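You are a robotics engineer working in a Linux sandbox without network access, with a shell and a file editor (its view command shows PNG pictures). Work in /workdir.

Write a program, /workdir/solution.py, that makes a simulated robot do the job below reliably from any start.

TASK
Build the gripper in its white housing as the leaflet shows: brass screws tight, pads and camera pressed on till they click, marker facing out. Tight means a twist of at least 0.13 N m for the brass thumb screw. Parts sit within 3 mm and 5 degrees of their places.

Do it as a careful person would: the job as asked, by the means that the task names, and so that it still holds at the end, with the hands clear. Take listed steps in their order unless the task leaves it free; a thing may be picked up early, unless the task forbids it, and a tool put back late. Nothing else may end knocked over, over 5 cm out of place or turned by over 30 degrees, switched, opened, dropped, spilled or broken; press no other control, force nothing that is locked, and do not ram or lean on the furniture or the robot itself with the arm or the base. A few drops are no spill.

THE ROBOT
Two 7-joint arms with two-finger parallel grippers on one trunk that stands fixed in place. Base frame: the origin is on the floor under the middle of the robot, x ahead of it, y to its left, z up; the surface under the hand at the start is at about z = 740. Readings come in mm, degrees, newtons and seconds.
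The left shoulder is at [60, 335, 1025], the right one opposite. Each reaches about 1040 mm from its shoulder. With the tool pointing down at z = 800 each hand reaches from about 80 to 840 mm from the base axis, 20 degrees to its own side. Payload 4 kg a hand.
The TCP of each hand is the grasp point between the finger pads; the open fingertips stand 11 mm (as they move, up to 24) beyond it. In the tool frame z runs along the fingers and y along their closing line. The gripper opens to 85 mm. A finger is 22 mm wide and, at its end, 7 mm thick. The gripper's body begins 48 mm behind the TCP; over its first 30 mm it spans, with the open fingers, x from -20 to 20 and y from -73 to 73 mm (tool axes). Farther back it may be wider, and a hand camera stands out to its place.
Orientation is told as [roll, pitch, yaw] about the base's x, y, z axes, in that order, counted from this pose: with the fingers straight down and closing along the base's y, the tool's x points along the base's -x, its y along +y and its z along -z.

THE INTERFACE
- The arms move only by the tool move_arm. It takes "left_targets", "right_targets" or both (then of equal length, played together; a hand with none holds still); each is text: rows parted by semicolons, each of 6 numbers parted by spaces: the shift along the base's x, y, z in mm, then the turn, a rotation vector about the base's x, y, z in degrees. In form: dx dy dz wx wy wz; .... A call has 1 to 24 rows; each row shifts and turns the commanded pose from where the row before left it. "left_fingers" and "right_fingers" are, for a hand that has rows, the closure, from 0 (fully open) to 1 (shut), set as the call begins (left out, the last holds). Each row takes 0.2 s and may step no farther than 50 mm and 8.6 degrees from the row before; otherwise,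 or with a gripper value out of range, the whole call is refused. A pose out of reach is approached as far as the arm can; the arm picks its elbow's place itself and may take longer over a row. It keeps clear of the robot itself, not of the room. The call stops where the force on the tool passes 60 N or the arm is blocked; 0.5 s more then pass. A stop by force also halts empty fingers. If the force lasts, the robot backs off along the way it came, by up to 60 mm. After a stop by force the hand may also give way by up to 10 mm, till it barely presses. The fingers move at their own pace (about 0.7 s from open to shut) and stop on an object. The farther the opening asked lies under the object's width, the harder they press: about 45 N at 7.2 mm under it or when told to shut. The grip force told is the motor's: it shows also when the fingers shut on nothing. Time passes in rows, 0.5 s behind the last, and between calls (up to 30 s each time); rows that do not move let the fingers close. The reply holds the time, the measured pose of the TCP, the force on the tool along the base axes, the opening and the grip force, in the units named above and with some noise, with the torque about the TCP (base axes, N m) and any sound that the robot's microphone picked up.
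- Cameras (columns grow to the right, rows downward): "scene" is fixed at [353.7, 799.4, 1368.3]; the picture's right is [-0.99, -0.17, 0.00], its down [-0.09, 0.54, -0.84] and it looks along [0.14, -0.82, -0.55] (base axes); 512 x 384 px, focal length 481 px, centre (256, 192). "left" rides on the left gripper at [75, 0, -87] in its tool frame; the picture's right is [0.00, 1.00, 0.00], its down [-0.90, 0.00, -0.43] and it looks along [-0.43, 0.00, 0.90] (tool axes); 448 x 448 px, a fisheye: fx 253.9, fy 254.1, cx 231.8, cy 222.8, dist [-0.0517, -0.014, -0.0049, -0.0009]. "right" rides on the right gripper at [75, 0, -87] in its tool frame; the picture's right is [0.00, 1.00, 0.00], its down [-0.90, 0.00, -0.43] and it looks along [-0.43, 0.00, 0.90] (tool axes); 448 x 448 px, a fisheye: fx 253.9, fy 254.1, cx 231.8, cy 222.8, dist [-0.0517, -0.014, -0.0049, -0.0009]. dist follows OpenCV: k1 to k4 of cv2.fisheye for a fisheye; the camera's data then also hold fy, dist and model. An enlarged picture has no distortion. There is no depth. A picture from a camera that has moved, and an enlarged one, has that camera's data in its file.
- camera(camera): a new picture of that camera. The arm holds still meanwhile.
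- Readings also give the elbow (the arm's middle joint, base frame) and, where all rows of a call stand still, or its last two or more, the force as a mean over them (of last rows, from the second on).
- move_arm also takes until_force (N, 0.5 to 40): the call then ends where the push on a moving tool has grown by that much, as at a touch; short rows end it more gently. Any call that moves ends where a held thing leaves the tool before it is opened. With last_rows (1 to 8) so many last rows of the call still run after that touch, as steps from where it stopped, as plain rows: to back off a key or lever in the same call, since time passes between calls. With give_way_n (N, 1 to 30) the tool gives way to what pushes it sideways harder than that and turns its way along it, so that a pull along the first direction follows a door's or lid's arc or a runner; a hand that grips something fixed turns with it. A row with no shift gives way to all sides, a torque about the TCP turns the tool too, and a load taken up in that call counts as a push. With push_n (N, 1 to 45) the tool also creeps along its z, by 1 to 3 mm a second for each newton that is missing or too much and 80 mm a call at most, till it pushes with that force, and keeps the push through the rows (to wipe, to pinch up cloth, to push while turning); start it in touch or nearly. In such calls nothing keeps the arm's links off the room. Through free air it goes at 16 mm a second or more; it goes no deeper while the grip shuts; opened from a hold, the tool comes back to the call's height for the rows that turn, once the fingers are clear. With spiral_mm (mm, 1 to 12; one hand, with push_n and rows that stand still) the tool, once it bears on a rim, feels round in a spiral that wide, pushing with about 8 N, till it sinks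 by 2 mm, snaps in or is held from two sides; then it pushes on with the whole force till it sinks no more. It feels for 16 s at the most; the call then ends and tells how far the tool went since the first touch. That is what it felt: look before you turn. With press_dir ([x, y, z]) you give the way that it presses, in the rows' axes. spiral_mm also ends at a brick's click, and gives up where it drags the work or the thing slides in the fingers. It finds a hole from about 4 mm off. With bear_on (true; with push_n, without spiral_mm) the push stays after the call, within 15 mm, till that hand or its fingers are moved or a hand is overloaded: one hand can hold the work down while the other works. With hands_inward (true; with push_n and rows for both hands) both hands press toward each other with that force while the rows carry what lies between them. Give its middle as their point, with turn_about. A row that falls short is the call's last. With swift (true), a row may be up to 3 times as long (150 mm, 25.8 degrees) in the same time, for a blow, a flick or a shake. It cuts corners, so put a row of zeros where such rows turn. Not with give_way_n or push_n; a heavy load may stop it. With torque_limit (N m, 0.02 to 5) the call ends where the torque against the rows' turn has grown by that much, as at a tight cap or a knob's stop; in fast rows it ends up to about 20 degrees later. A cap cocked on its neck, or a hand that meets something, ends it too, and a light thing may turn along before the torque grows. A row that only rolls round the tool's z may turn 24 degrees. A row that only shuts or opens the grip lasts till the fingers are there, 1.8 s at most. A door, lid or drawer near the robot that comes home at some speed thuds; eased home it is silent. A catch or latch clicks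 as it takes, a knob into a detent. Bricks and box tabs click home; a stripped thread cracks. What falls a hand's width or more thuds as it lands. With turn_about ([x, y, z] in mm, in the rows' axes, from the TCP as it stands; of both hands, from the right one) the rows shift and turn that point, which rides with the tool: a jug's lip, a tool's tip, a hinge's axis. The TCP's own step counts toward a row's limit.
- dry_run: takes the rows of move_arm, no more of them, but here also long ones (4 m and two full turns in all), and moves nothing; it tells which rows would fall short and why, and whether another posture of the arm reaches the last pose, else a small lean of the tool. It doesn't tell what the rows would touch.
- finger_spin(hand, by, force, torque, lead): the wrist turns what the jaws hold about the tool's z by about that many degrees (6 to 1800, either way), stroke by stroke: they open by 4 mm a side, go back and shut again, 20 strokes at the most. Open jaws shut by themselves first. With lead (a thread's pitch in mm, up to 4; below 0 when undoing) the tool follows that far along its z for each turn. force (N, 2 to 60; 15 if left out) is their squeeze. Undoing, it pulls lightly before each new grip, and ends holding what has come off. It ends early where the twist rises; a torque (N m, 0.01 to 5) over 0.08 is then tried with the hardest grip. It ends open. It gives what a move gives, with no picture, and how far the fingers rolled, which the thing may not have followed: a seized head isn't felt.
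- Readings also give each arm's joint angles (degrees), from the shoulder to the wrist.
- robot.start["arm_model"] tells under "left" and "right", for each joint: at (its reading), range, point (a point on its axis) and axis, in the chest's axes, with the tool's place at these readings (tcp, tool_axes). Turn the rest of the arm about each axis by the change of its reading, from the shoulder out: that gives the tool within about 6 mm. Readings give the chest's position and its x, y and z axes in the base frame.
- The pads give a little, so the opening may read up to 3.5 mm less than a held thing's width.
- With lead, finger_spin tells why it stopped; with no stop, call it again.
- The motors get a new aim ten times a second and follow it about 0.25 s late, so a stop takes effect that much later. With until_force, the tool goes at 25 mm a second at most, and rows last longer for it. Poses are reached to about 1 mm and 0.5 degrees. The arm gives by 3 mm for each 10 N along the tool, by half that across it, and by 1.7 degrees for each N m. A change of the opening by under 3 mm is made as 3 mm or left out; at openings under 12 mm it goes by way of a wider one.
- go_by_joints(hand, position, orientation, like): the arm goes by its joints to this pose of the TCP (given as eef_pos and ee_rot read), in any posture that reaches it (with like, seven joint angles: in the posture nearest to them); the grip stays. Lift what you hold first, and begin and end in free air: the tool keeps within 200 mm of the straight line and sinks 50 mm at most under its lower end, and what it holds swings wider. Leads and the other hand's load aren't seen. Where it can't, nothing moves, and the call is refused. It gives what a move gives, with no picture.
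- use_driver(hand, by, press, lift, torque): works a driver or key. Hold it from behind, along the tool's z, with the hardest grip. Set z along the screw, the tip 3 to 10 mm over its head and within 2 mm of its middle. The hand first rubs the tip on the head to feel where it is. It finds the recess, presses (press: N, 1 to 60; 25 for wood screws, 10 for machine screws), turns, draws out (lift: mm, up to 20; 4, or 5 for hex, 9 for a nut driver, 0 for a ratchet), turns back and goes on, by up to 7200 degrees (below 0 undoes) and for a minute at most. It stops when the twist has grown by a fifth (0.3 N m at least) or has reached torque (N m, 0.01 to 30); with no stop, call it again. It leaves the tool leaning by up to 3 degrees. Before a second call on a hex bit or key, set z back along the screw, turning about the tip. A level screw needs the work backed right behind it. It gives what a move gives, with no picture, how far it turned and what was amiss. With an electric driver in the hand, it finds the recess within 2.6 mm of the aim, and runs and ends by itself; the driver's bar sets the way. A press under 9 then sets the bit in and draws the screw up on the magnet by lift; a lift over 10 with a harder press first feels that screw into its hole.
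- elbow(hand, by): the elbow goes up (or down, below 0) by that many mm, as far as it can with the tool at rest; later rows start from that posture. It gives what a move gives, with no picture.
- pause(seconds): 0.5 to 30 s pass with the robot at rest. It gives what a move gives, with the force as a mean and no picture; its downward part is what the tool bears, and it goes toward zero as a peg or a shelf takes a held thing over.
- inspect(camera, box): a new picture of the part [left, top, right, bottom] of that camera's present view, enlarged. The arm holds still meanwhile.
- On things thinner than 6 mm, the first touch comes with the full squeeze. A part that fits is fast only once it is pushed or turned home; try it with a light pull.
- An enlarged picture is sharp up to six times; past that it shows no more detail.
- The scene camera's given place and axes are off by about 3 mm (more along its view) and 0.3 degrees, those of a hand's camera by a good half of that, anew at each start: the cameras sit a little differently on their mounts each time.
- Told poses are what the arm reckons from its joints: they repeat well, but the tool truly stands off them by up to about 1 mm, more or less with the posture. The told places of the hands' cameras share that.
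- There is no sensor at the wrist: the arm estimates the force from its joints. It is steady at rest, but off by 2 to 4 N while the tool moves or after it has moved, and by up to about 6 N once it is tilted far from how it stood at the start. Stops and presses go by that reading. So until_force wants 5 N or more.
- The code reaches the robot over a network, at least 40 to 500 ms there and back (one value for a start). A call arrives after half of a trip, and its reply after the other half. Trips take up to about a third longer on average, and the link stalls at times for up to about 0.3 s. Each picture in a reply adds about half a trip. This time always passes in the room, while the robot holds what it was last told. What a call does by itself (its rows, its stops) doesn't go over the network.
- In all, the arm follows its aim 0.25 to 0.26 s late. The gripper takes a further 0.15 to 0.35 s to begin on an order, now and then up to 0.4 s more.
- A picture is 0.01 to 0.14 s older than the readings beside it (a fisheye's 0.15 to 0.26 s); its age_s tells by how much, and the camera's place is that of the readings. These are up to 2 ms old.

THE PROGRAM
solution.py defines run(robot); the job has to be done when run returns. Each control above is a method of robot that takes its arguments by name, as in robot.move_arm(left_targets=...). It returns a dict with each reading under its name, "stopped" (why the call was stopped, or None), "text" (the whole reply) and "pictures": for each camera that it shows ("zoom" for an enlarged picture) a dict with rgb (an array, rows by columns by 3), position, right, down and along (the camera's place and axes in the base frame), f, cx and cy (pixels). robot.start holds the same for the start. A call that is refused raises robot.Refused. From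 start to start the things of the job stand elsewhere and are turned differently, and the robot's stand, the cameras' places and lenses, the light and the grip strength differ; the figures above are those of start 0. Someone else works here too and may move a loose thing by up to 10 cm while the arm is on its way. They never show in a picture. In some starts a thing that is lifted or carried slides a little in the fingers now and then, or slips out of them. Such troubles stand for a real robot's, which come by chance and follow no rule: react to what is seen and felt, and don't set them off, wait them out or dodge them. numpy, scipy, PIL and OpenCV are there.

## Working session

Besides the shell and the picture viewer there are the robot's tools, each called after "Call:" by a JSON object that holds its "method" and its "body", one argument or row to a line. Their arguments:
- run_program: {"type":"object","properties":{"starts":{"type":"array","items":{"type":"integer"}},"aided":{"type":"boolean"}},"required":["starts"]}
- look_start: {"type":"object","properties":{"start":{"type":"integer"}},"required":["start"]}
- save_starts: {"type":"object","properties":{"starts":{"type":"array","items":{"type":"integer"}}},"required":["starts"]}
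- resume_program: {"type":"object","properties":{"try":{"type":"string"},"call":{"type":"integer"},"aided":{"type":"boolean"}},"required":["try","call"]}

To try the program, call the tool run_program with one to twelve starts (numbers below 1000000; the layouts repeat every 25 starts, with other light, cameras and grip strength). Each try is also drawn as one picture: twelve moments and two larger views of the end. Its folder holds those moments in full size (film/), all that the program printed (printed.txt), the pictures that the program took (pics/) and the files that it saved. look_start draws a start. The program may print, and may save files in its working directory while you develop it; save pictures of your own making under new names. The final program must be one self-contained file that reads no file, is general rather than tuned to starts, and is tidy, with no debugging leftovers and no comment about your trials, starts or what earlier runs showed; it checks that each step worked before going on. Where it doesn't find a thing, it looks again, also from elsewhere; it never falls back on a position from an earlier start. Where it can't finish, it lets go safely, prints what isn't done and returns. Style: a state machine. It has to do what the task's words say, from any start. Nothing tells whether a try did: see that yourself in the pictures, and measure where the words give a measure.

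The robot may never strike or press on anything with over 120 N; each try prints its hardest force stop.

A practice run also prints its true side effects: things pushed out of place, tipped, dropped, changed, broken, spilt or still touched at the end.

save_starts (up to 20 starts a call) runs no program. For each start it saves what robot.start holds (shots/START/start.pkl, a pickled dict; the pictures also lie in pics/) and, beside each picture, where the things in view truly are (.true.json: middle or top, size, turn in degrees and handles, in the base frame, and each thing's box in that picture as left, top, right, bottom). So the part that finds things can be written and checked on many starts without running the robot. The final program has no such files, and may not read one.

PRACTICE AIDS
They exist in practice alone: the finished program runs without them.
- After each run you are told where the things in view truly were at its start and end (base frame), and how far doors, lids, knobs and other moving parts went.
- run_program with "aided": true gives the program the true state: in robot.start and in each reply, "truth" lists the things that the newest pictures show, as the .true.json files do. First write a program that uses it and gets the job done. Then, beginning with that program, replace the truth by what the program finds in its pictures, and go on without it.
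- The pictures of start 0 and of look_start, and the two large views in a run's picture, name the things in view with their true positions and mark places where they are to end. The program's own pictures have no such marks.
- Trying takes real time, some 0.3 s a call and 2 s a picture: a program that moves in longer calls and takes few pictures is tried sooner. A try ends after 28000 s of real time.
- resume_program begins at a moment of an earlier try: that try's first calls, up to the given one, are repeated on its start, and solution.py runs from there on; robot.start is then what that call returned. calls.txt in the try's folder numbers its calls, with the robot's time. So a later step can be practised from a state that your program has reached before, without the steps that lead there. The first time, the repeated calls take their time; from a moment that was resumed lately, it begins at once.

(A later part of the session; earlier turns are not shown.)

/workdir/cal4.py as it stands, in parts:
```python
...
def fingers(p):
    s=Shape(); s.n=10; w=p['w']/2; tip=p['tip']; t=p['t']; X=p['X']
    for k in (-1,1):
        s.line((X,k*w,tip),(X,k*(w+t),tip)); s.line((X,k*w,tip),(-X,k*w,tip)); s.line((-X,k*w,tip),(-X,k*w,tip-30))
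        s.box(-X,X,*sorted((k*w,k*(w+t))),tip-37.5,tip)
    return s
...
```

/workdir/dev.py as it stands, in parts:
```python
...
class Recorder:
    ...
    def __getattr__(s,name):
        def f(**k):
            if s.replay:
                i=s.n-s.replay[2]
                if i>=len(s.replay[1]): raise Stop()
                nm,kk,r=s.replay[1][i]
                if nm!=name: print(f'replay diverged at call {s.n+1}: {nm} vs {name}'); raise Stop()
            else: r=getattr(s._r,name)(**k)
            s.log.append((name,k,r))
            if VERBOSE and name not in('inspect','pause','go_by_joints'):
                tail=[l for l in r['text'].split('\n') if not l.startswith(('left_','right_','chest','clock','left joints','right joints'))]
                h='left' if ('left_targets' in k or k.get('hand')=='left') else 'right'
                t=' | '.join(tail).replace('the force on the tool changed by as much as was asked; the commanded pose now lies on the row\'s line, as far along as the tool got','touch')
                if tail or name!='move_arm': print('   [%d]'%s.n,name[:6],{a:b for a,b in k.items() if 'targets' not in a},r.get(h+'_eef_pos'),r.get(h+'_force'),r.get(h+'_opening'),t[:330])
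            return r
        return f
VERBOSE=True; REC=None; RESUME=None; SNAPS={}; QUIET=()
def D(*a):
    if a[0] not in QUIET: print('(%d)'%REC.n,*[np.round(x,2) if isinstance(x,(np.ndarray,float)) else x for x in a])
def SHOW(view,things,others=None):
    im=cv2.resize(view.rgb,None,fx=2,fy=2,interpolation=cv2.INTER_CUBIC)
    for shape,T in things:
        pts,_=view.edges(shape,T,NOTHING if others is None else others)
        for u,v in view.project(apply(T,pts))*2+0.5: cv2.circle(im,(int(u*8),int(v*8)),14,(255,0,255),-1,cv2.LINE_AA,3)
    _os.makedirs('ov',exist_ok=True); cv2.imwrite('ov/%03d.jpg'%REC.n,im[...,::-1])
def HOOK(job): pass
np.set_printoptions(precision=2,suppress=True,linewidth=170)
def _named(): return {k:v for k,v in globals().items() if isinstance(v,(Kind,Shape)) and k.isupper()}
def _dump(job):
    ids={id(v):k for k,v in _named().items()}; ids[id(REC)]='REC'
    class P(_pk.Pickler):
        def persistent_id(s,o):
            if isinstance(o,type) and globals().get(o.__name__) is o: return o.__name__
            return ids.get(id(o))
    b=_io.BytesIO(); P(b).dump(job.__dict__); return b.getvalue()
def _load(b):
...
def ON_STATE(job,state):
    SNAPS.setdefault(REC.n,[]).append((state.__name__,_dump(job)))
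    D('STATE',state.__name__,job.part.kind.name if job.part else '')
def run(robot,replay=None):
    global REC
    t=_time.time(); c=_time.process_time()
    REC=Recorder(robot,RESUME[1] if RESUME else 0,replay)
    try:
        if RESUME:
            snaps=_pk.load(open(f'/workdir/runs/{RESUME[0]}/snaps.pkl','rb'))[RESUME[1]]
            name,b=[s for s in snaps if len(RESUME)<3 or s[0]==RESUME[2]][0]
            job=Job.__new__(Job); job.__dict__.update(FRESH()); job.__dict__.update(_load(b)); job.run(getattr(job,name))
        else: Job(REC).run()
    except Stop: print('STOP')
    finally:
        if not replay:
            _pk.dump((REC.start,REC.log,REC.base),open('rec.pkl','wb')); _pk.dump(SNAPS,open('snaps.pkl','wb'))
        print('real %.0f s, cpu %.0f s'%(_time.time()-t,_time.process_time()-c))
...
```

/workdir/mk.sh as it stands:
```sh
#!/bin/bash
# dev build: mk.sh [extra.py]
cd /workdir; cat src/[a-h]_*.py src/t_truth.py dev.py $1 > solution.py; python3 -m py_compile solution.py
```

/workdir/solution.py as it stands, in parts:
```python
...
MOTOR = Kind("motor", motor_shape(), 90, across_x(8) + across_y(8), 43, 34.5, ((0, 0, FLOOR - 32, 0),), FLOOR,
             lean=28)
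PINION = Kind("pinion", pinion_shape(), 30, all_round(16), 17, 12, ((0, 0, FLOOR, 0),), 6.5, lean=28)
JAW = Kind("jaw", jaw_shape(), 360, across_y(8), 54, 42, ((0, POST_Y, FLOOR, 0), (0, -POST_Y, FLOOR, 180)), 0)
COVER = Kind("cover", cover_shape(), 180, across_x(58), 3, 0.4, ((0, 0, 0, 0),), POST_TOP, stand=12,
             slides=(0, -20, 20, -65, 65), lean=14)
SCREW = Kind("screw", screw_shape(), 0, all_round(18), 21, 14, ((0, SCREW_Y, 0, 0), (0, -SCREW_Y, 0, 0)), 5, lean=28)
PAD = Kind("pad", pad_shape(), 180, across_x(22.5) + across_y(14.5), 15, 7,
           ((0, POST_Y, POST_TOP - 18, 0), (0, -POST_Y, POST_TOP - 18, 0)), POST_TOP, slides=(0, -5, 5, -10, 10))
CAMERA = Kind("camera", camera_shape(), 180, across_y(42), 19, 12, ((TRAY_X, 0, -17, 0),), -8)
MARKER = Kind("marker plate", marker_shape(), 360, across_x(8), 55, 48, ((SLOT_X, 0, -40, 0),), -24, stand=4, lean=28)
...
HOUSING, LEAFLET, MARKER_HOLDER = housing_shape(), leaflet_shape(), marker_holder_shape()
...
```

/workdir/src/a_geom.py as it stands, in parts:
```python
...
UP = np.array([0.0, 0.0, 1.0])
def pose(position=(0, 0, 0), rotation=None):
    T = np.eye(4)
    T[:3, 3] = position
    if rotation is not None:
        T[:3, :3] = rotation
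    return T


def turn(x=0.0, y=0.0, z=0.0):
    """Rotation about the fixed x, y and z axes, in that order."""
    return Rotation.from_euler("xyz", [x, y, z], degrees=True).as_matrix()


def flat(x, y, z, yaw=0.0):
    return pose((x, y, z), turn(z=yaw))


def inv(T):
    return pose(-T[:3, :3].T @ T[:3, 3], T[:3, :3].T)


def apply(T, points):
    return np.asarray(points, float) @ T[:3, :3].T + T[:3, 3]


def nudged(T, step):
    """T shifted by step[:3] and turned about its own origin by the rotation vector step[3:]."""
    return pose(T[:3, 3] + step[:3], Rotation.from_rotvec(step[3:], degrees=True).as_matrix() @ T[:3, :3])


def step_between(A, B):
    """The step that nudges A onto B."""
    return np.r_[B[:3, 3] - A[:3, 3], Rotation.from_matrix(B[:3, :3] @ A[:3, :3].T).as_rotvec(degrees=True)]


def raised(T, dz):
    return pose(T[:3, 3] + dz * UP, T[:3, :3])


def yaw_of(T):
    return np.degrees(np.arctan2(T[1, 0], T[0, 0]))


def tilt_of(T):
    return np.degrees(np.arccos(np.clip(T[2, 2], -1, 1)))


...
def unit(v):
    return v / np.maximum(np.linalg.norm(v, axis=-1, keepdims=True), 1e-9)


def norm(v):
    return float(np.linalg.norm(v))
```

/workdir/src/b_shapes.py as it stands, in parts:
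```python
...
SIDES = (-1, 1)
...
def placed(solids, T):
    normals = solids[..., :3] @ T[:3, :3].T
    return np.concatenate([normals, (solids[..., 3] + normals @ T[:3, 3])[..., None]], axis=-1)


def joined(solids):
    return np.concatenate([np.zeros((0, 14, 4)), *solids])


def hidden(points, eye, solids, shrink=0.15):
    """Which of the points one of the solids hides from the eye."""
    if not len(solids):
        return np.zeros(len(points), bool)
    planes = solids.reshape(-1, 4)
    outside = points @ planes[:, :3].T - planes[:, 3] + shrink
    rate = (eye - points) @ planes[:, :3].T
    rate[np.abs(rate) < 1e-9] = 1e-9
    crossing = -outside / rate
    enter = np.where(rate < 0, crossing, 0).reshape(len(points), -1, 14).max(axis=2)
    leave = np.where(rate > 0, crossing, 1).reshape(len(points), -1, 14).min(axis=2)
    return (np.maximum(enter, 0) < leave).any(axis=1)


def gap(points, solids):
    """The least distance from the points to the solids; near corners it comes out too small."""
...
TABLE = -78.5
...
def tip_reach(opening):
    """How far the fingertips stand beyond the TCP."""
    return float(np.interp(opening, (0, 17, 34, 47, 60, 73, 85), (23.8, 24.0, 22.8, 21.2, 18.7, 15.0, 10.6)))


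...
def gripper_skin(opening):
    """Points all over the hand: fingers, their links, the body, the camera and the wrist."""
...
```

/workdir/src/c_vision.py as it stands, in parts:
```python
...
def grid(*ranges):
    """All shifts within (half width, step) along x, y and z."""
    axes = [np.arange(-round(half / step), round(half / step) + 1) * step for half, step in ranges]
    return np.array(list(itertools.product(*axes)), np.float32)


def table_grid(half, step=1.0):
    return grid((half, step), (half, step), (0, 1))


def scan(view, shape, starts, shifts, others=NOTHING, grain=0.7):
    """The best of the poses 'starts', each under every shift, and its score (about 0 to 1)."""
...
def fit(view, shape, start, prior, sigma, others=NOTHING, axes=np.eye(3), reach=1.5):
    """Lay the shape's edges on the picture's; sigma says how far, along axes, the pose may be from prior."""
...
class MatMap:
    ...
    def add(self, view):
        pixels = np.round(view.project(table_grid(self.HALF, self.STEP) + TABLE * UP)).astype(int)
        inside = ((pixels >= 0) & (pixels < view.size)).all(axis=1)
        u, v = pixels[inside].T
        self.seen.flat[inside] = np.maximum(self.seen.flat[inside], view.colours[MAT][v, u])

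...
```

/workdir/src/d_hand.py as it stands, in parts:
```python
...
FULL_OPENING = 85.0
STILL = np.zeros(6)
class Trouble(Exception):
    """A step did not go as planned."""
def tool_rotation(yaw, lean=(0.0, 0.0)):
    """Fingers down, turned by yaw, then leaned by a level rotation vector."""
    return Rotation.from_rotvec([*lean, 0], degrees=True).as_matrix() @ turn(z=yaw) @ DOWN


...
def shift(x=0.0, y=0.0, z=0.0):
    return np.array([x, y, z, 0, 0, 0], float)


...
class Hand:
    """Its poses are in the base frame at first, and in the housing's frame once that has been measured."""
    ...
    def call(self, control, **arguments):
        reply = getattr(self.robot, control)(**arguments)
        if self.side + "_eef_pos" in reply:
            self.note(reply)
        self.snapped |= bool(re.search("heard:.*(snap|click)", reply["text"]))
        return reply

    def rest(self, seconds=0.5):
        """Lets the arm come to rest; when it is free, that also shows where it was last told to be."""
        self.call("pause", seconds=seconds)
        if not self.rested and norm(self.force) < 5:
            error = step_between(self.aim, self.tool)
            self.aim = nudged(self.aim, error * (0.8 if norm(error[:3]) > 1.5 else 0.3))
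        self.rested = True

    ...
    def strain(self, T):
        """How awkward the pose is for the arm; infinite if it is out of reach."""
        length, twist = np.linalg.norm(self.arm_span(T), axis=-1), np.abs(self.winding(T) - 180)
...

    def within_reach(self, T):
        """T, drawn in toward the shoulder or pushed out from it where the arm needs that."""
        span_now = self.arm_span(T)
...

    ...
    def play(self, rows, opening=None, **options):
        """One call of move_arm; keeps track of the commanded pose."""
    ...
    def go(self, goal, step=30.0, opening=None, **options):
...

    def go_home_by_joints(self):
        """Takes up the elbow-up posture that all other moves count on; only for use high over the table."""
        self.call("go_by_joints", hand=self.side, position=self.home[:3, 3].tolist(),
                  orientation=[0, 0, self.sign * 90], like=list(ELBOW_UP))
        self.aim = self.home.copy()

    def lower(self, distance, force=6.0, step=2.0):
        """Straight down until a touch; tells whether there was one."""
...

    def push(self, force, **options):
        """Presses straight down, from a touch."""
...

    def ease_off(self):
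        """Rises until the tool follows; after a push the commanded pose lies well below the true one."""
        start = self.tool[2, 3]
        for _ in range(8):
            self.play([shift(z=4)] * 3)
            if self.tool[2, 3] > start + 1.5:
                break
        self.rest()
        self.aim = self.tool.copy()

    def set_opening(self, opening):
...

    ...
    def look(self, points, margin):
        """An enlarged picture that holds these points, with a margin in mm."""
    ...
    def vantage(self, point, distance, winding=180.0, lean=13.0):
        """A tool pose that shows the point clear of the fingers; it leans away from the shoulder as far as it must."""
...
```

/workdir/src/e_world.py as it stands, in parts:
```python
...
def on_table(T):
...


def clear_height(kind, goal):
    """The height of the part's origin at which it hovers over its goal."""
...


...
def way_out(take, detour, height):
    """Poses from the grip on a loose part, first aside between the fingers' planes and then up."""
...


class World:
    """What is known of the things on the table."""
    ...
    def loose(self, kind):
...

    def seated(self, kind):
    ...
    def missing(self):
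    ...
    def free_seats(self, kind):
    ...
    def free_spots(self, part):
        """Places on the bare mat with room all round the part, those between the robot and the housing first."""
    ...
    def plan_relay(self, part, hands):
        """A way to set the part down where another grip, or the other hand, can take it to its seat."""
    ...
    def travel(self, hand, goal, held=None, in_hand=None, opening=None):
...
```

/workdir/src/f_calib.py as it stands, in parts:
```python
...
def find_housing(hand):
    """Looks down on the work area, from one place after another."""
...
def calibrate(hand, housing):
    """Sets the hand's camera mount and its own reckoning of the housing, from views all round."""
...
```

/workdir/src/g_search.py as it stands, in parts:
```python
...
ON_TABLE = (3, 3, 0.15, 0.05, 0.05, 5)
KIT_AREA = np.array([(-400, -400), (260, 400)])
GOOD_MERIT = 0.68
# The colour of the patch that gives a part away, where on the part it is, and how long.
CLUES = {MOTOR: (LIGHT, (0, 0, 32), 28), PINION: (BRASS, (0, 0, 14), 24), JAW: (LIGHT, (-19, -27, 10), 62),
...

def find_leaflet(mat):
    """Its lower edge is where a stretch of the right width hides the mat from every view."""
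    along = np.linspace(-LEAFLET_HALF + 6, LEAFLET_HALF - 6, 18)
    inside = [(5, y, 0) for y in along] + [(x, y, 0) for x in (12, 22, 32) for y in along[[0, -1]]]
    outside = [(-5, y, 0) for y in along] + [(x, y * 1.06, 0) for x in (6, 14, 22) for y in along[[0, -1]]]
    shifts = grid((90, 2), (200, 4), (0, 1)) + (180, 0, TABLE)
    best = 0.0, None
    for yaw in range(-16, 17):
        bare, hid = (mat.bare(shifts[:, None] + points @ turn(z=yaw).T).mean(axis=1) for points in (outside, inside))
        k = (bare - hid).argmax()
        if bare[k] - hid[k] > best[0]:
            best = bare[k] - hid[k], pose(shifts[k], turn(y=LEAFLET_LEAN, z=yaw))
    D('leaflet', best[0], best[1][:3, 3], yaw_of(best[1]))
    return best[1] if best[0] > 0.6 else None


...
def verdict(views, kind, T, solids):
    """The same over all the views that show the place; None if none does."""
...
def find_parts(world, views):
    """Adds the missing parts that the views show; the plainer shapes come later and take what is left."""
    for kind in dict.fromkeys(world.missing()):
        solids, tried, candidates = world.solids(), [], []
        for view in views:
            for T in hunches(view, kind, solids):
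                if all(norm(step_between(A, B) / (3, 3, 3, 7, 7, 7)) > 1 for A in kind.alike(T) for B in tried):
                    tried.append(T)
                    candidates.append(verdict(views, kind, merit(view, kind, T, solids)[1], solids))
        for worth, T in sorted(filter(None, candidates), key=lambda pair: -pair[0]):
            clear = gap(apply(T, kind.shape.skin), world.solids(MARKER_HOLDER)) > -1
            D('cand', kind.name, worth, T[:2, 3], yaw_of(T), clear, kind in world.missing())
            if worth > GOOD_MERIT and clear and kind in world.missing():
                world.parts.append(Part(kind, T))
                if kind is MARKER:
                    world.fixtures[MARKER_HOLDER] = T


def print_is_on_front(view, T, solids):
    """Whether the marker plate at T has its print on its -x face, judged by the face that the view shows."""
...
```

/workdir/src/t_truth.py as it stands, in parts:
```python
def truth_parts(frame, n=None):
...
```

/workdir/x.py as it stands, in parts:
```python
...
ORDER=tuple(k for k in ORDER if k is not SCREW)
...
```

```bash
cd /workdir && python3 - <<'E'
def sub(p,pairs):
    s=open(p).read()
    for a,b in pairs:
        assert s.count(a)==1,(p,a,s.count(a))
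        s=s.replace(a,b)
    open(p,'w').write(s)
sub('src/b_shapes.py',[('''    if not len(solids):
        return np.zeros(len(points), bool)
    planes = solids.reshape(-1, 4)
''','''    if len(points) and len(solids) > 6:
        middle = points.mean(axis=0)
        radii = np.linspace(np.linalg.norm(points - middle, axis=1).max(), 0, 24) + norm(eye - middle) / 40
        distances = (solids[..., :3] @ np.linspace(middle, eye, 24).T - solids[..., 3:]).max(axis=1)
        solids = solids[(distances < radii).any(axis=1)]
    if not len(points) or not len(solids):
        return np.zeros(len(points), bool)
    planes = solids.reshape(-1, 4)
''')])
sub('src/g_search.py',[('GOOD_MERIT = 0.68\n',''),('worth > GOOD_MERIT and','worth > good_merit(kind) and'),
('def find_leaflet(mat):','''def good_merit(kind):
    """The marker plate's plain outline fits other things rather well, so more is asked of it."""
    return 0.76 if kind is MARKER else 0.66


def find_leaflet(mat):''')])
sub('src/d_hand.py',[('''    def go_home_by_joints(self):''','''    def rise(self, distance):
        self.go(self.within_reach(raised(self.aim, distance)), 8.0)

    def go_home_by_joints(self):'''),
('''    def ease_off(self):
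        """Rises until the tool follows; after a push the commanded pose lies well below the true one."""
        start = self.tool[2, 3]
        for _ in range(8):
            self.play([shift(z=4)] * 3)
            if self.tool[2, 3] > start + 1.5:
                break
''','''    def ease_off(self):
        """Rises until the tool follows; after a push the commanded pose lies well below the true one."""
        start = self.tool[2, 3]
        for _ in range(12):
            self.play([shift(z=2)] * (4 if self.force[2] > 12 else 2))
            if self.tool[2, 3] > start + 1.5:
                break
'''),
])
E
cat > src/h_job.py <<'E'


# ----------------------------------------------------------------------------------------------
# The job, as a state machine: each state is a method that returns the next state.
# ----------------------------------------------------------------------------------------------

TILES = [(x, y) for y, xs in ((230, (-200, -45, 110)), (80, (110, -45, -200))) for x in xs]
ANCHORS = {PINION: MOTOR, SCREW: COVER, PAD: JAW}
MOST_TROUBLES = 25
STROKE = 110.0


def corners(shape, T):
    return apply(T, list(itertools.product(*zip(shape.skin.min(axis=0), shape.skin.max(axis=0)))))


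def yawed(T, angles):
    return [T @ flat(0, 0, 0, angle) for angle in angles]


def stray(kind, A, B):
    """The farthest that any point of the part lies apart in these two poses."""
    return np.linalg.norm(apply(A, kind.shape.skin) - apply(B, kind.shape.skin), axis=1).max()


class Job:
    def __init__(self, robot):
        self.robot = robot
        self.hands = [Hand(robot, "right"), Hand(robot, "left")]
        self.hand = self.hands[0]
        self.world = World()
        self.part = self.plan = None
        self.in_hand = None         # the held part's pose in the tool's frame
        self.goal = None            # the plan's goal, as the latest look has corrected it
        self.last_seen = None       # where a part that has gone astray was last known to be
        self.surveys = self.troubles = self.tries = 0

    def run(self, state=None):
        state = state or self.prepare
        while state:
            ON_STATE(self, state)
            try:
                state = state()
            except (Trouble, self.robot.Refused) as trouble:
                print(f"{state.__name__}: {trouble}")
                self.troubles += 1
                hopeless = self.troubles > MOST_TROUBLES or state == self.prepare
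                state = None if state == self.give_up else self.give_up if hopeless else self.recover

    # Getting to know the table

    def prepare(self):
        for hand in self.hands:
            hand.go_home_by_joints()
        housing = find_housing(self.hands[0])
        for hand in self.hands:
            calibrate(hand, housing)
            hand.go(hand.home, 45.0)
        return self.survey

    def use(self, hand):
        """One hand works at a time, and the other waits at its home."""
        for other in self.hands:
            if other is not hand and norm(step_between(other.aim, other.home)) > 10:
                self.world.travel(other, other.home)
        self.hand = hand
        return hand

    def look_down(self, x, y, winding=180.0):
        point = np.array([x, y, TABLE + 18])
        hand = self.use(min(self.hands, key=lambda one: norm(point - one.shoulder) - 60 * (one is self.hand)))
        self.world.travel(hand, hand.vantage(point, 310, winding), opening=FULL_OPENING)
        view = hand.look(point, 125)
        self.world.mat.add(view)
        return view

    def survey(self):
        """Looks over the whole table, each time from other places."""
        if self.surveys == 4:
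            print("not found:", ", ".join(kind.name for kind in self.world.missing()))
            return self.give_up
        winding, stretch = ((180, 1.0), (240, 1.25), (120, 1.1), (180, 0.8))[self.surveys]
        self.surveys += 1
        views = [self.look_down(min(x * stretch, 130), side * y * stretch, winding) for side in SIDES for x, y in TILES]
        if LEAFLET not in self.world.fixtures and (leaflet := find_leaflet(self.world.mat)) is not None:
            self.world.fixtures[LEAFLET] = leaflet
        self.review(views)
        return self.choose

    def review(self, views):
        """Forgets the loose parts that the views show to be gone, and adds the missing ones that they show."""
        for part in [part for part in self.world.parts if not part.seated]:
            seen = verdict(views, part.kind, part.pose, self.world.solids(part))
            if seen and seen[0] < good_merit(part.kind) - 0.08:
                D('gone', part.kind.name, seen[0])
                self.world.parts.remove(part)
        find_parts(self.world, views)
        SHOW_WORLD(self)

    def search(self):
        """Looks for a part round the place where it was last known to be."""
        x, y = self.last_seen[:2]
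        self.last_seen, count, views = None, len(self.world.missing()), []
        for dx, dy, winding in ((0, 0, 180), (-70, 0, 240), (0, 90, 120), (0, -90, 240), (70, 0, 120)):
            views.append(self.look_down(min(x + dx, 130), y + dy, winding))
            if len(views) > 1:
                self.review(views)
                if len(self.world.missing()) < count:
                    break
        return self.choose

    def lose(self, where):
        self.world.parts.remove(self.part)
        self.part, self.in_hand, self.last_seen = None, None, where
        return self.search

    # Fetching a part

    def choose(self):
        """The next part by the leaflet, and the hand and the grip for it."""
        world = self.world
        done = sum(part.fast for part in world.parts)
        if done == len(ORDER):
            return self.finish
        kind = ORDER[done]
        if not world.loose(kind):
            return self.survey
        for planner in (lambda part: world.plan(part, self.hands, world.free_seats(kind)),
                        lambda part: world.plan_relay(part, self.hands)):
            options = [(plan, part) for part in world.loose(kind) if (plan := planner(part))]
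            if options:
                self.plan, self.part = min(options, key=lambda option: option[0].cost)
                D('plan', kind.name, self.plan.hand.side, self.plan.cost, self.plan.detour, self.plan.goal[:3, 3], yaw_of(self.plan.goal), 'lean', 180 - tilt_of(self.plan.grip))
                return self.approach
        print(f"there is no way to take the {kind.name} to its place")
        return self.give_up

    def hover(self, tool, back, height, aside=(0,), opening=None):
        """Goes to a pose above this one from which the camera shows what lies under the fingers."""
        hand, solids = self.hand, self.world.solids()
        skin = gripper_skin(round(opening or hand.opening))
        for rise, side in itertools.product(range(height, height + 120, 10), aside):
            wanted = nudged(tool, shift(*(side * unit(tool[:2, 1]) - back * unit(tool[:2, 0])), rise))
            goal = hand.within_reach(wanted)
            if gap(apply(goal, skin), solids) > 12 and (len(aside) == 1 or norm(goal - wanted) < 15):
                return self.world.travel(hand, goal, opening=opening)
        raise Trouble("there is no room for a close look")

    def print_faces_out(self, T, tool):
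        self.hover(tool, 35, 70, aside=(75, -75))
        view = self.hand.look(corners(MARKER.shape, T), 6)
        return print_is_on_front(view, T, self.world.solids(self.part))

    def approach(self):
        """Looks at the part from close by; someone may have moved it."""
        part, plan, kind = self.part, self.plan, self.part.kind
        hand = self.use(plan.hand)
        self.hover(part.pose @ plan.grip, 35, 50, opening=plan.open_to_take)
        view = hand.look(corners(kind.shape, part.pose), 14)
        others = self.world.solids(part)
        score, T = scan(view, kind.shape, yawed(part.pose, range(-9, 10, 3)), table_grid(6, 0.5), others, grain=0.4)
        found = fit(view, kind.shape, T, T, ON_TABLE, others, reach=1.0)
        D('close look', score, found.support, found.count, found.colour, step_between(part.pose, found.pose)[[0, 1, 5]])
        SHOW(view, [(kind.shape, found.pose)], others)
        if score + found.support < 1.1:
            print(f"the {kind.name} is not where it was")
            self.troubles += 1
            return self.lose(part.pose[:3, 3])
        moved = stray(kind, part.pose, found.pose)
        part.pose = found.pose
        if kind is MARKER and not self.print_faces_out(part.pose, part.pose @ plan.grip):
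            part.pose = part.pose @ flat(0, 0, 0, 180)
            raise Trouble("the marker's print is on the other face")
        return self.grasp if moved < 4 else self.choose

    def grasp(self):
        hand, part, plan, kind = self.hand, self.part, self.plan, self.part.kind
        take = part.pose @ plan.grip
        *aside, above = way_out(take, plan.detour, kind.height - kind.tip_z + 6)
        opening = plan.open_to_take if on_table(part.pose) else plan.open_to_leave
        self.world.travel(hand, above, opening=opening)
        for goal in aside + [take]:
            hand.go(goal, 4.0, until_force=7)
        hand.set_opening(0)
        if not self.grips_part():
            raise Trouble(f"the {kind.name} is not between the fingers")
        view = hand.look(corners(kind.shape, part.pose), 4)
        others = self.world.solids(part)
        found = fit(view, kind.shape, part.pose, part.pose, (1, 1, 0.15, 0.3, 0.3, 2), others, reach=1.2)
        self.in_hand, self.tries = inv(view.tool) @ found.pose, 0
        D('gripped', hand.opening, hand.squeeze, found.support, found.count, step_between(part.pose, found.pose))
        SHOW(view, [(kind.shape, found.pose)], others)
        return self.carry

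    def grips_part(self):
        return abs(self.hand.opening - self.plan.width + 1) < 3

    def tool_for(self, T, height=None):
        """The tool pose that puts the held part at T, or straight above it."""
        return (T if height is None else raised(T, height - T[2, 3])) @ inv(self.in_hand)

    @property
    def held(self):
        return self.hand.tool @ self.in_hand

    def carry(self):
        hand, part, plan = self.hand, self.part, self.plan
        for goal in way_out(hand.aim, plan.detour, clear_height(part.kind, part.pose) - part.pose[2, 3]):
            hand.go(goal, 6.0)
        self.world.travel(hand, self.tool_for(plan.goal, clear_height(part.kind, plan.goal)), part, self.in_hand)
        return self.align

    # Putting it in

    def follow_slide(self):
        """Looks at the part in the fingers; tells whether it has slid, and takes that into account."""
        hand, kind = self.hand, self.part.kind
        view = hand.look(corners(kind.shape, self.held), 8)
        before = view.tool @ self.in_hand
        axes = view.tool[:3, :3]
        tight = fit(view, kind.shape, before, before, (0.15, 0.15, 0.15, 0.2, 0.2, 0.2), axes=axes, reach=0.6)
        starts = [view.tool @ pose(rotation=turn(y=angle)) @ self.in_hand for angle in np.arange(-12, 12.1, 1.5)]
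        _, T = scan(view, kind.shape, starts, grid((8, 0.5), (0, 1), (8, 0.5)) @ axes.T, grain=0.3)
        free = max((fit(view, kind.shape, start, before, (3, 0.4, 3, 0.4, 3, 0.6), axes=axes, reach=1.0)
                    for start in (before, T)), key=lambda found: found.support)
        D('in hand', tight.support, free.support, free.count, step_between(self.in_hand, inv(view.tool) @ free.pose))
        SHOW(view, [(kind.shape, free.pose)])
        if free.support < tight.support + 0.12:
            return False
        self.in_hand = inv(view.tool) @ free.pose
        return True

    def align(self):
        """Checks how the part lies in the fingers, and where its seat is from here."""
        hand, plan, kind = self.hand, self.plan, self.part.kind
        hand.rest()
        if not self.grips_part():
            raise Trouble(f"the {kind.name} has slipped")
        if self.follow_slide():
            print(f"the {kind.name} has slid in the fingers")
            hand.go(self.tool_for(plan.goal, clear_height(kind, plan.goal)), 5.0)
        self.goal = plan.goal
        if on_table(plan.goal):
            return self.set_down
        view = hand.look((*plan.goal[:2, 3], kind.mouth if kind is PAD else min(kind.mouth, 0)), 45)
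        anchor = min(self.world.seated(ANCHORS.get(kind)), default=None,
                     key=lambda other: norm(other.pose[:2, 3] - plan.goal[:2, 3]))
        shape, T = (anchor.kind.shape, anchor.pose) if anchor else (HOUSING, ORIGIN)
        others = joined([placed(kind.shape.solids, self.held), self.world.solids(self.part, anchor or HOUSING)])
        found = fit(view, shape, T, T, (0.7, 0.7, 0.1, 0.03, 0.03, 0.2), others, reach=1.2)
        D('anchor', found.support, found.count, step_between(T, found.pose)[[0, 1, 5]])
        SHOW(view, [(shape, found.pose)], others)
        if found.count > 25 and found.support > 0.55:
            self.goal = found.pose @ inv(T) @ plan.goal
        return self.insert

    def shortfall(self):
        return self.held[2, 3] - self.goal[2, 3]

    def insert(self):
        """Lowers the part into its seat; where it catches, feels round for the way in."""
        hand, kind = self.hand, self.part.kind
        hand.snapped = False
        hand.go(self.tool_for(self.goal, kind.mouth + 3), 5.0, until_force=7)
        hand.lower(self.shortfall() + 3)
        D('lowered', step_between(self.goal, self.held), hand.force)
        if kind is PAD and kind.slack < self.shortfall() < kind.mouth - self.goal[2, 3] - 2:
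            hand.lower(self.shortfall() + 5, force=12)
            D('pushed on', step_between(self.goal, self.held), hand.force)
        if self.shortfall() > kind.slack:
            hand.push(10, spiral_mm=3)
            D('felt', step_between(self.goal, self.held), hand.force)
        if self.shortfall() > kind.slack:
            raise Trouble(f"the {kind.name} does not go in")
        return self.release

    def set_down(self):
        self.hand.go(self.tool_for(self.goal, self.goal[2, 3] + 6), 4.0, until_force=7)
        self.hand.lower(9)
        return self.release

    def release(self):
        hand, part, plan = self.hand, self.part, self.plan
        part.pose, part.seated, self.in_hand = self.goal, not on_table(self.goal), None
        pressing = hand.force[2] > 7
        hand.set_opening(plan.open_to_leave)
        if pressing:
            hand.ease_off()
        hand.rise(part.kind.height - part.kind.tip_z + 12)
        self.tries = 0
        return self.check if part.seated else self.choose

    def check(self):
        """Looks whether the part sits in its place."""
        hand, part, kind = self.use(self.plan.hand), self.part, self.part.kind
        self.hover(part.pose @ self.plan.grip, 25, 45)
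        view = hand.look(corners(kind.shape, part.pose), 14)
        others = self.world.solids(part)
        score, T = scan(view, kind.shape, [part.pose], grid((1, 0.5), (1, 0.5), (10, 0.5)), others, grain=0.4)
        found = max((fit(view, kind.shape, start, start, (1, 1, 1, 0.5, 0.5, 3), others, reach=1.2)
                     for start in (part.pose, T)), key=lambda found: found.support)
        off = step_between(self.plan.goal, found.pose)
        D('seated', score, found.support, found.count, off)
        SHOW(view, [(kind.shape, found.pose)], others)
        if score + found.support < 1.0:
            print(f"the {kind.name} is not seen in its place")
            self.troubles += 1
            return self.lose(part.pose[:3, 3])
        if np.abs(off[:2]).max() > 2.5 or off[2] > kind.slack + 1 or (kind.period and abs(off[5]) > 4.5):
            part.pose, part.seated = found.pose, False
            raise Trouble(f"the {kind.name} sits badly")
        if kind is MARKER and not self.print_faces_out(part.pose, part.pose @ self.plan.grip):
            part.pose, part.seated = found.pose @ flat(0, 0, 0, 180), False
            raise Trouble("the marker faces inward")
        part.pose = flat(*(found.pose[:2, 3] + part.pose[:2, 3]) / 2, self.plan.goal[2, 3], yaw_of(self.plan.goal))
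        if kind is SCREW:
            return self.tighten
        if kind in (PAD, CAMERA) and not hand.snapped:
            return self.press
        part.fast = True
        return self.choose

    # Making it fast

    def press(self):
        """Presses with the fingertips, on the camera to either side of its lenses, until the part clicks."""
        hand, part, kind = self.hand, self.part, self.part.kind
        opening = 35 if kind is CAMERA else 0
        rotation = (part.pose @ self.plan.grip)[:3, :3]
        lowest_edge = -11 * np.clip(rotation[2, 0] / 0.05, -1, 1)
        top = pose(part.pose[:3, 3] + kind.height * UP - rotation @ (lowest_edge, 0, tip_reach(opening)), rotation)
        self.world.travel(hand, raised(top, 22), opening=opening)
        hand.set_opening(opening)
        hand.go(raised(top, 9), 5.0)
        hand.lower(14)
        for force in (20, 28, 36):
            hand.push(force)
            D('pushed', force, hand.snapped, hand.tool[2, 3] - top[2, 3])
            if hand.snapped:
                break
        hand.ease_off()
        hand.rise(12)
        if not hand.snapped:
            raise Trouble(f"the {kind.name} has not clicked")
        return self.check

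    def tighten(self):
        """Runs the screw down in strokes that stay clear of the jaw's post, and tries the twist."""
        part = self.part
        middles = [pose((*part.pose[:2, 3], 11.5 + tip_reach(18)), tool_rotation(yaw)) for yaw in (90, 270)]
        options = [(hand, [T @ flat(0, 0, 0, k * STROKE / 2) for k in SIDES]) for hand in self.hands for T in middles]
        hand, (start, end) = min(options, key=lambda option: option[0].strain(np.array(option[1])).max())
        if np.isinf(hand.strain(np.array([start, end])).max()):
            print("the screw can't be reached from straight above")
            return self.give_up
        self.use(hand)
        self.world.travel(hand, hand.within_reach(raised(start, 24)), opening=27)
        hand.go(start, 4.0, until_force=7)
        forward = np.array([0, 0, -1.0, 0, 0, -STROKE]) / 5
        for strokes in (22, 3, 3, 4, 6):
            log = []
            for _ in range(strokes):
                hand.play([STILL] * 4 + [forward] * 5, 0)
                log.append('%.1f' % hand.opening)
                if abs(hand.opening - 17.5) > 2.5:
                    raise Trouble("the screw's head is not between the fingers")
                hand.play([STILL] * 4 + [-forward] * 5, 25)
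            hand.go(start @ flat(0, 0, 0, 30))
            reply = hand.call("finger_spin", hand=hand.side, by=40, force=60, torque=0.14)
            D('strokes', ' '.join(log), step_between(start, hand.tool)[:3])
            hand.aim = hand.tool.copy()
            hand.go(start, opening=25)
            if "twist" in reply["text"]:
                break
        else:
            raise Trouble("the screw does not get tight")
        hand.rise(24)
        self.hover(start, 25, 45)
        view = hand.look(corners(SCREW.shape, part.pose), 8)
        others = self.world.solids(part)
        score, T = scan(view, SCREW.shape, [part.pose], grid((0.5, 0.25), (0.5, 0.25), (7, 0.25)), others, grain=0.3)
        D('screw down', score, T[2, 3])
        SHOW(view, [(SCREW.shape, T)], others)
        part.pose, part.fast = T, True
        return self.choose

    # When a step has gone wrong, and at the end

    def get_clear(self):
        hand = self.hand
        hand.rest()
        if hand.force[2] > 7:
            hand.ease_off()
        hand.aim = hand.tool.copy()

    def recover(self):
        """Backs off from whatever went wrong, and picks the job up again from what the hand has."""
        hand, part = self.hand, self.part
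        self.get_clear()
        self.tries += 1
        if self.in_hand is not None and self.grips_part():
            hand.rise(max(clear_height(part.kind, self.plan.goal) - self.held[2, 3], 5) if not on_table(self.held) else 22)
            self.world.travel(hand, self.tool_for(self.plan.goal, clear_height(part.kind, self.plan.goal)), part, self.in_hand)
            return self.align
        if self.in_hand is not None:
            where = self.held[:3, 3]
            hand.rise(30)
            return self.lose(where)
        if hand.squeeze > 2:
            hand.set_opening(hand.opening + 8)
        hand.rise(40)
        return self.check if part and part.seated and not part.fast else self.choose

    def give_up(self):
        """Puts down what is held, draws the hands back and tells what is left to do."""
        done = sum(part.fast for part in self.world.parts)
        print("not done:", ", ".join(kind.name for kind in ORDER[done:]))
        hand = self.hand
        self.get_clear()
        if self.in_hand is not None and self.grips_part():
            for spot in self.world.free_spots(self.part):
                goal = self.tool_for(flat(*spot, yaw_of(self.held)))
                if np.isfinite(hand.strain(goal)):
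                    self.world.travel(hand, raised(goal, 12), self.part, self.in_hand)
                    break
            hand.lower(45)
        hand.set_opening(min(hand.opening + 8, FULL_OPENING))
        hand.rise(50)
        return self.finish if self.surveys else None

    def finish(self):
        for hand in self.hands:
            self.world.travel(hand, hand.home)


def run(robot):
    Job(robot).run()
E
python3 - <<'E'
p='/workdir/dev.py'; s=open(p).read()
s=s.replace("def HOOK(job): pass","""def HOOK(job): pass
def SHOW_WORLD(job):
    try: P=truth_parts(job.hands[0].frame)
    except Exception: P=[]
    o=[]
    for p in job.world.parts:
        if p.seated: continue
        d=min([norm(q.pose[:2,3]-p.pose[:2,3]) for q in P if q.kind is p.kind],default=-1)
        o.append('%s %.0f,%.0f%s'%(p.kind.name[:3],p.pose[0,3],p.pose[1,3],' (off %.0f)'%d if d>3 else ''))
    D('world',' | '.join(o),'missing',[k.name for k in job.world.missing()])""")
s=s.replace("QUIET=()","QUIET=('cand','STATE')")
s=s.replace("job.run(getattr(job,name))","job.robot=REC; job.run(getattr(job,name))")
s=s.replace("if tail or name!='move_arm':","if (tail and not t.endswith('touch')) or name!='move_arm':")
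open(p,'w').write(s)
E
./mk.sh && echo ok
```

```text
ok
```

Call:
{"method": "run_program", "body": {
  "starts": [0,1]
}}

```text
start 0: the program ran to its end; ended at 857 s after 483 calls; force stops 0; side effects: none; picture: runs/021_start0/film.png
truly, at the start (base frame, mm): gripper motor middle [714.0, 12.0, 764.0], turned -60.0 degrees; brass pinion middle [494.0, 233.0, 750.0], turned -41.0 degrees; toothed jaw middle [624.0, 140.0, 773.0], turned -140.0 degrees; toothed jaw middle [375.0, 55.0, 773.0], turned 6.0 degrees; gripper cover middle [699.0, -199.0, 754.0], turned -88.0 degrees; marker plate middle [510.0, 63.0, 774.0], turned -101.0 degrees; finger pad middle [424.0, -153.0, 751.0], turned 45.0 degrees; finger pad middle [693.0, -52.0, 751.0], turned -46.0 degrees; brass thumb screw middle [472.0, -20.0, 753.0], turned 54.0 degrees; brass thumb screw middle [633.0, 70.0, 753.0], turned -56.0 degrees; wrist camera middle [526.0, 306.0, 753.0], turned -108.0 degrees; cover screw holder middle [585.0, -200.0, 747.0], turned -90.0 degrees; marker plate holder middle [510.0, 63.0, 747.0], turned -101.0 degrees; cover rest middle [699.0, -199.0, 746.0], turned -88.0 degrees; white home button middle [505.0, 355.0, 747.0], turned -90.0 degrees; marker tile middle [575.0, 385.0, 747.0], turned -78.0 degrees
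truly, at the end (base frame, mm): gripper motor middle [615.0, -20.0, 800.0], turned 0.0 degrees; brass pinion middle [615.0, -20.0, 818.0], turned -90.0 degrees; toothed jaw middle [624.0, -29.0, 841.0], turned -90.0 degrees; toothed jaw middle [607.0, -11.0, 841.0], turned 90.0 degrees; gripper cover middle [615.0, -20.0, 821.0], turned -90.0 degrees; marker plate middle [510.0, 63.0, 774.0], turned -101.0 degrees; finger pad middle [424.0, -153.0, 751.0], turned 45.0 degrees; finger pad middle [693.0, -52.0, 751.0], turned -46.0 degrees; brass thumb screw middle [615.0, -92.0, 826.0], turned 30.0 degrees; brass thumb screw middle [615.0, 52.0, 830.0], turned -1.0 degrees; wrist camera middle [526.0, 306.0, 753.0], turned -108.0 degrees; black ring light middle [469.0, -487.0, 747.0], turned -90.0 degrees; blue camera body middle [367.0, -610.0, 761.0], turned -80.0 degrees; green run button middle [505.0, 475.0, 747.0], turned -90.0 degrees; black grip button middle [505.0, 415.0, 747.0], turned -90.0 degrees; white home button middle [505.0, 355.0, 747.0], turned -90.0 degrees
7 the left tool went since the first touch: [-1.6, 1.0, -5.8] | stopped in row 4 (left hand): it sank and bears again, or is held from two sides; the commanded pose is now the measured one
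(321) felt [-1.26  0.27  4.79 -0.54 -0.63 -0.31] [-2.2  0.8  1.9]
insert: the screw does not go in
(326) in hand 0.21 0.66 53 [ 1.96  0.04  0.28 -0.03  0.88 -0.04]
the screw has slid in the fingers
(329) anchor 0.74 43 [-0.1   0.54  0.06]
(331) lowered [ 0.35 -0.57  5.43 -0.12 -0.15  0.21] [0.  0.5 1.9]
   [332] move_a {'push_n': 10, 'press_dir': [0, 0, -1], 'spiral_mm': 3} [601.2, 59.9, 854.2] [0.6, -0.5, 1.4] 17.7 the left tool went since the first touch: [-0.1, 0.3, -0.3] | stopped in row 4 (left hand): it sank and bears again, or is held from two sides; the commanded pose is now the measured one
(332) felt [ 0.64 -0.63  5.45 -0.45 -1.23 -0.53] [ 0.6 -0.5  1.4]
insert: the screw does not go in
(337) in hand 0.64 0.71 48 [-2.15  0.05 -1.42 -0.07 -5.86 -0.11]
(338) anchor 0.74 43 [0.08 0.58 0.02]
(340) lowered [ 0.05 -0.38  5.39 -0.17 -0.24  0.05] [-1.3  0.4 -0.1]
   [341] move_a {'push_n': 10, 'press_dir': [0, 0, -1], 'spiral_mm': 3} [601.2, 60.1, 854.2] [-0.9, 1.3, 1.6] 17.7 the left tool went since the first touch: [-0.1, 0.2, -0.3] | stopped in row 4 (left hand): it sank and bears again, or is held from two sides; the commanded pose is now the measured one
(341) felt [ 0.41 -0.58  5.41 -0.65 -1.23 -0.5 ] [-0.9  1.3  1.6]
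insert: the screw does not go in
(343) made up [-0.2   0.1  18.09 -0.48 -1.34  0.05]
   [345] move_a {} [600.5, 60.3, 891.2] [-1.2, 0.7, 0.6] 0.0 stopped in row 2 (left hand): the held thing left the tool; the commanded pose is now the measured one
recover: the left hand stopped: stopped in row 2 (left hand): the held thing left the tool; the commanded pose is now the measured one
(353) world pad 77,-32 | pad -192,-132 | cam -88,327 | mar -105,83 missing ['screw']
(356) world pad 77,-32 | pad -192,-132 | cam -88,327 | mar -105,83 missing ['screw']
(359) world pad 77,-32 | pad -192,-132 | cam -88,327 | mar -105,83 missing ['screw']
(362) world pad 77,-32 | pad -192,-132 | cam -88,327 | mar -105,83 missing ['screw']
(401) world pad 77,-32 | pad -192,-132 | cam -88,327 | mar -105,83 missing ['screw']
(439) world pad 77,-32 | pad -192,-132 | cam -88,327 | mar -105,83 missing ['screw']
(477) world pad 77,-32 | pad -192,-132 | cam -88,327 | mar -105,83 missing ['screw']
not found: screw
not done: screw, pad, pad, camera, marker plate
real 806 s, cpu 88 s

start 1: the program ran to its end; ended at 1322 s after 740 calls; force stops 0; side effects: none; picture: runs/021_start1/film.png
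truly, at the start (base frame, mm): gripper motor middle [727.0, 273.0, 764.0], turned -151.0 degrees; brass pinion middle [651.0, 142.0, 750.0], turned 107.0 degrees; toothed jaw middle [399.0, 140.0, 773.0], turned -71.0 degrees; toothed jaw middle [544.0, 213.0, 773.0], turned 101.0 degrees; gripper cover middle [686.0, -131.0, 754.0], turned -104.0 degrees; marker plate middle [473.0, 147.0, 774.0], turned -100.0 degrees; finger pad middle [702.0, 125.0, 751.0], turned -40.0 degrees; finger pad middle [430.0, 38.0, 751.0], turned 18.0 degrees; brass thumb screw middle [535.0, -24.0, 753.0], turned 145.0 degrees; brass thumb screw middle [787.0, -253.0, 753.0], turned -177.0 degrees; wrist camera middle [329.0, 161.0, 753.0], turned 140.0 degrees; cover screw holder middle [585.0, -150.0, 747.0], turned -90.0 degrees; white home button middle [505.0, 405.0, 747.0], turned -90.0 degrees; marker tile middle [575.0, 435.0, 747.0], turned -78.0 degrees; black grip button middle [505.0, 465.0, 747.0], turned -90.0 degrees; cover rest middle [686.0, -131.0, 746.0], turned -104.0 degrees
truly, at the end (base frame, mm): gripper motor middle [615.0, 31.0, 800.0], turned 90.0 degrees; brass pinion middle [615.0, 30.0, 818.0], turned 180.0 degrees; toothed jaw middle [624.0, 21.0, 841.0], turned -90.0 degrees; toothed jaw middle [607.0, 39.0, 841.0], turned 90.0 degrees; gripper cover middle [615.0, 30.0, 821.0], turned -90.0 degrees; marker plate middle [579.0, 30.0, 814.0], turned -90.0 degrees; finger pad middle [615.0, -6.0, 867.0], turned -90.0 degrees; finger pad middle [615.0, 66.0, 867.0], turned 90.0 degrees; brass thumb screw middle [615.0, 102.0, 826.0], turned 68.0 degrees; brass thumb screw middle [615.0, -42.0, 826.0], turned 139.0 degrees; wrist camera middle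 [659.0, 30.0, 819.0], turned 90.0 degrees; blue camera body middle [367.0, -560.0, 761.0], turned -80.0 degrees; black ring light middle [470.0, -437.0, 747.0], turned -90.0 degrees; black grip button middle [505.0, 465.0, 747.0], turned -90.0 degrees; green run button middle [505.0, 525.0, 747.0], turned -90.0 degrees; white home button middle [505.0, 405.0, 747.0], turned -90.0 degrees
ce
(628) plan marker plate left 1.29 0.0 [-36.    0.  -34.5] 0.0 lean 0.0
(632) close look 1.1 0.94 78 0.89 [-0.1   0.29  0.01]
(635) print 1.0 25.72 145.82
approach: the marker's print is on the other face
(637) plan marker plate right 0.46 0.0 [-36.    0.  -34.5] 0.0 lean 0.0
(641) close look 1.12 0.99 80 0.86 [ 0.08 -0.39 -0.01]
(644) print 1.0 33.45 66.39
approach: the marker's print is on the other face
(646) plan marker plate left 1.29 0.0 [-36.    0.  -34.5] 0.0 lean 0.0
(650) close look 1.11 0.94 84 0.93 [-0.15  0.44 -0.04]
(653) print 1.0 32.42 170.82
approach: the marker's print is on the other face
(655) plan marker plate right 0.45 0.0 [-36.    0.  -34.5] 0.0 lean 0.0
(659) close look 1.12 0.97 79 0.88 [-0.09 -0.33  0.01]
(662) print 1.0 38.49 76.34
approach: the marker's print is on the other face
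(664) plan marker plate left 1.27 0.0 [-36.    0.  -34.5] 0.0 lean 0.0
(668) close look 1.12 0.94 78 0.88 [0.03 0.19 0.04]
(671) print 1.0 27.39 151.6
approach: the marker's print is on the other face
(673) plan marker plate right 0.44 0.0 [-36.    0.  -34.5] 0.0 lean 0.0
(677) close look 1.13 0.98 80 0.86 [ 0.11 -0.23 -0.09]
(680) print 1.0 36.46 73.41
approach: the marker's print is on the other face
(682) plan marker plate left 1.29 0.0 [-36.    0.  -34.5] 0.0 lean 0.0
(686) close look 1.09 0.91 80 0.91 [-0.19  0.33  0.08]
(689) print 1.0 28.23 155.27
approach: the marker's print is on the other face
(691) plan marker plate right 0.44 0.0 [-36.    0.  -34.5] 0.0 lean 0.0
(695) close look 1.13 0.96 80 0.88 [ 0.13 -0.56  0.03]
(698) print 1.0 37.77 74.86
approach: the marker's print is on the other face
(700) plan marker plate left 1.28 0.0 [-36.    0.  -34.5] 0.0 lean 0.0
(704) close look 1.1 0.92 80 0.89 [ 0.03  0.49 -0.03]
(707) print 1.0 27.52 153.5
approach: the marker's print is on the other face
(709) plan marker plate right 0.45 0.0 [-36.    0.  -34.5] 0.0 lean 0.0
(713) close look 1.12 0.96 81 0.86 [ 0.09 -0.31 -0.01]
(716) print 1.0 36.57 71.35
approach: the marker's print is on the other face
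(718) plan marker plate left 1.29 0.0 [-36.    0.  -34.5] 0.0 lean 0.0
(722) close look 1.11 0.92 80 0.93 [-0.12  0.24  0.  ]
(725) print 1.0 29.9 160.52
approach: the marker's print is on the other face
(727) plan marker plate right 0.45 0.0 [-36.    0.  -34.5] 0.0 lean 0.0
(731) close look 1.12 0.99 81 0.86 [ 0.21 -0.28 -0.05]
(734) print 1.0 32.78 65.25
approach: the marker's print is on the other face
not done: marker plate
real 1114 s, cpu 70 s
```

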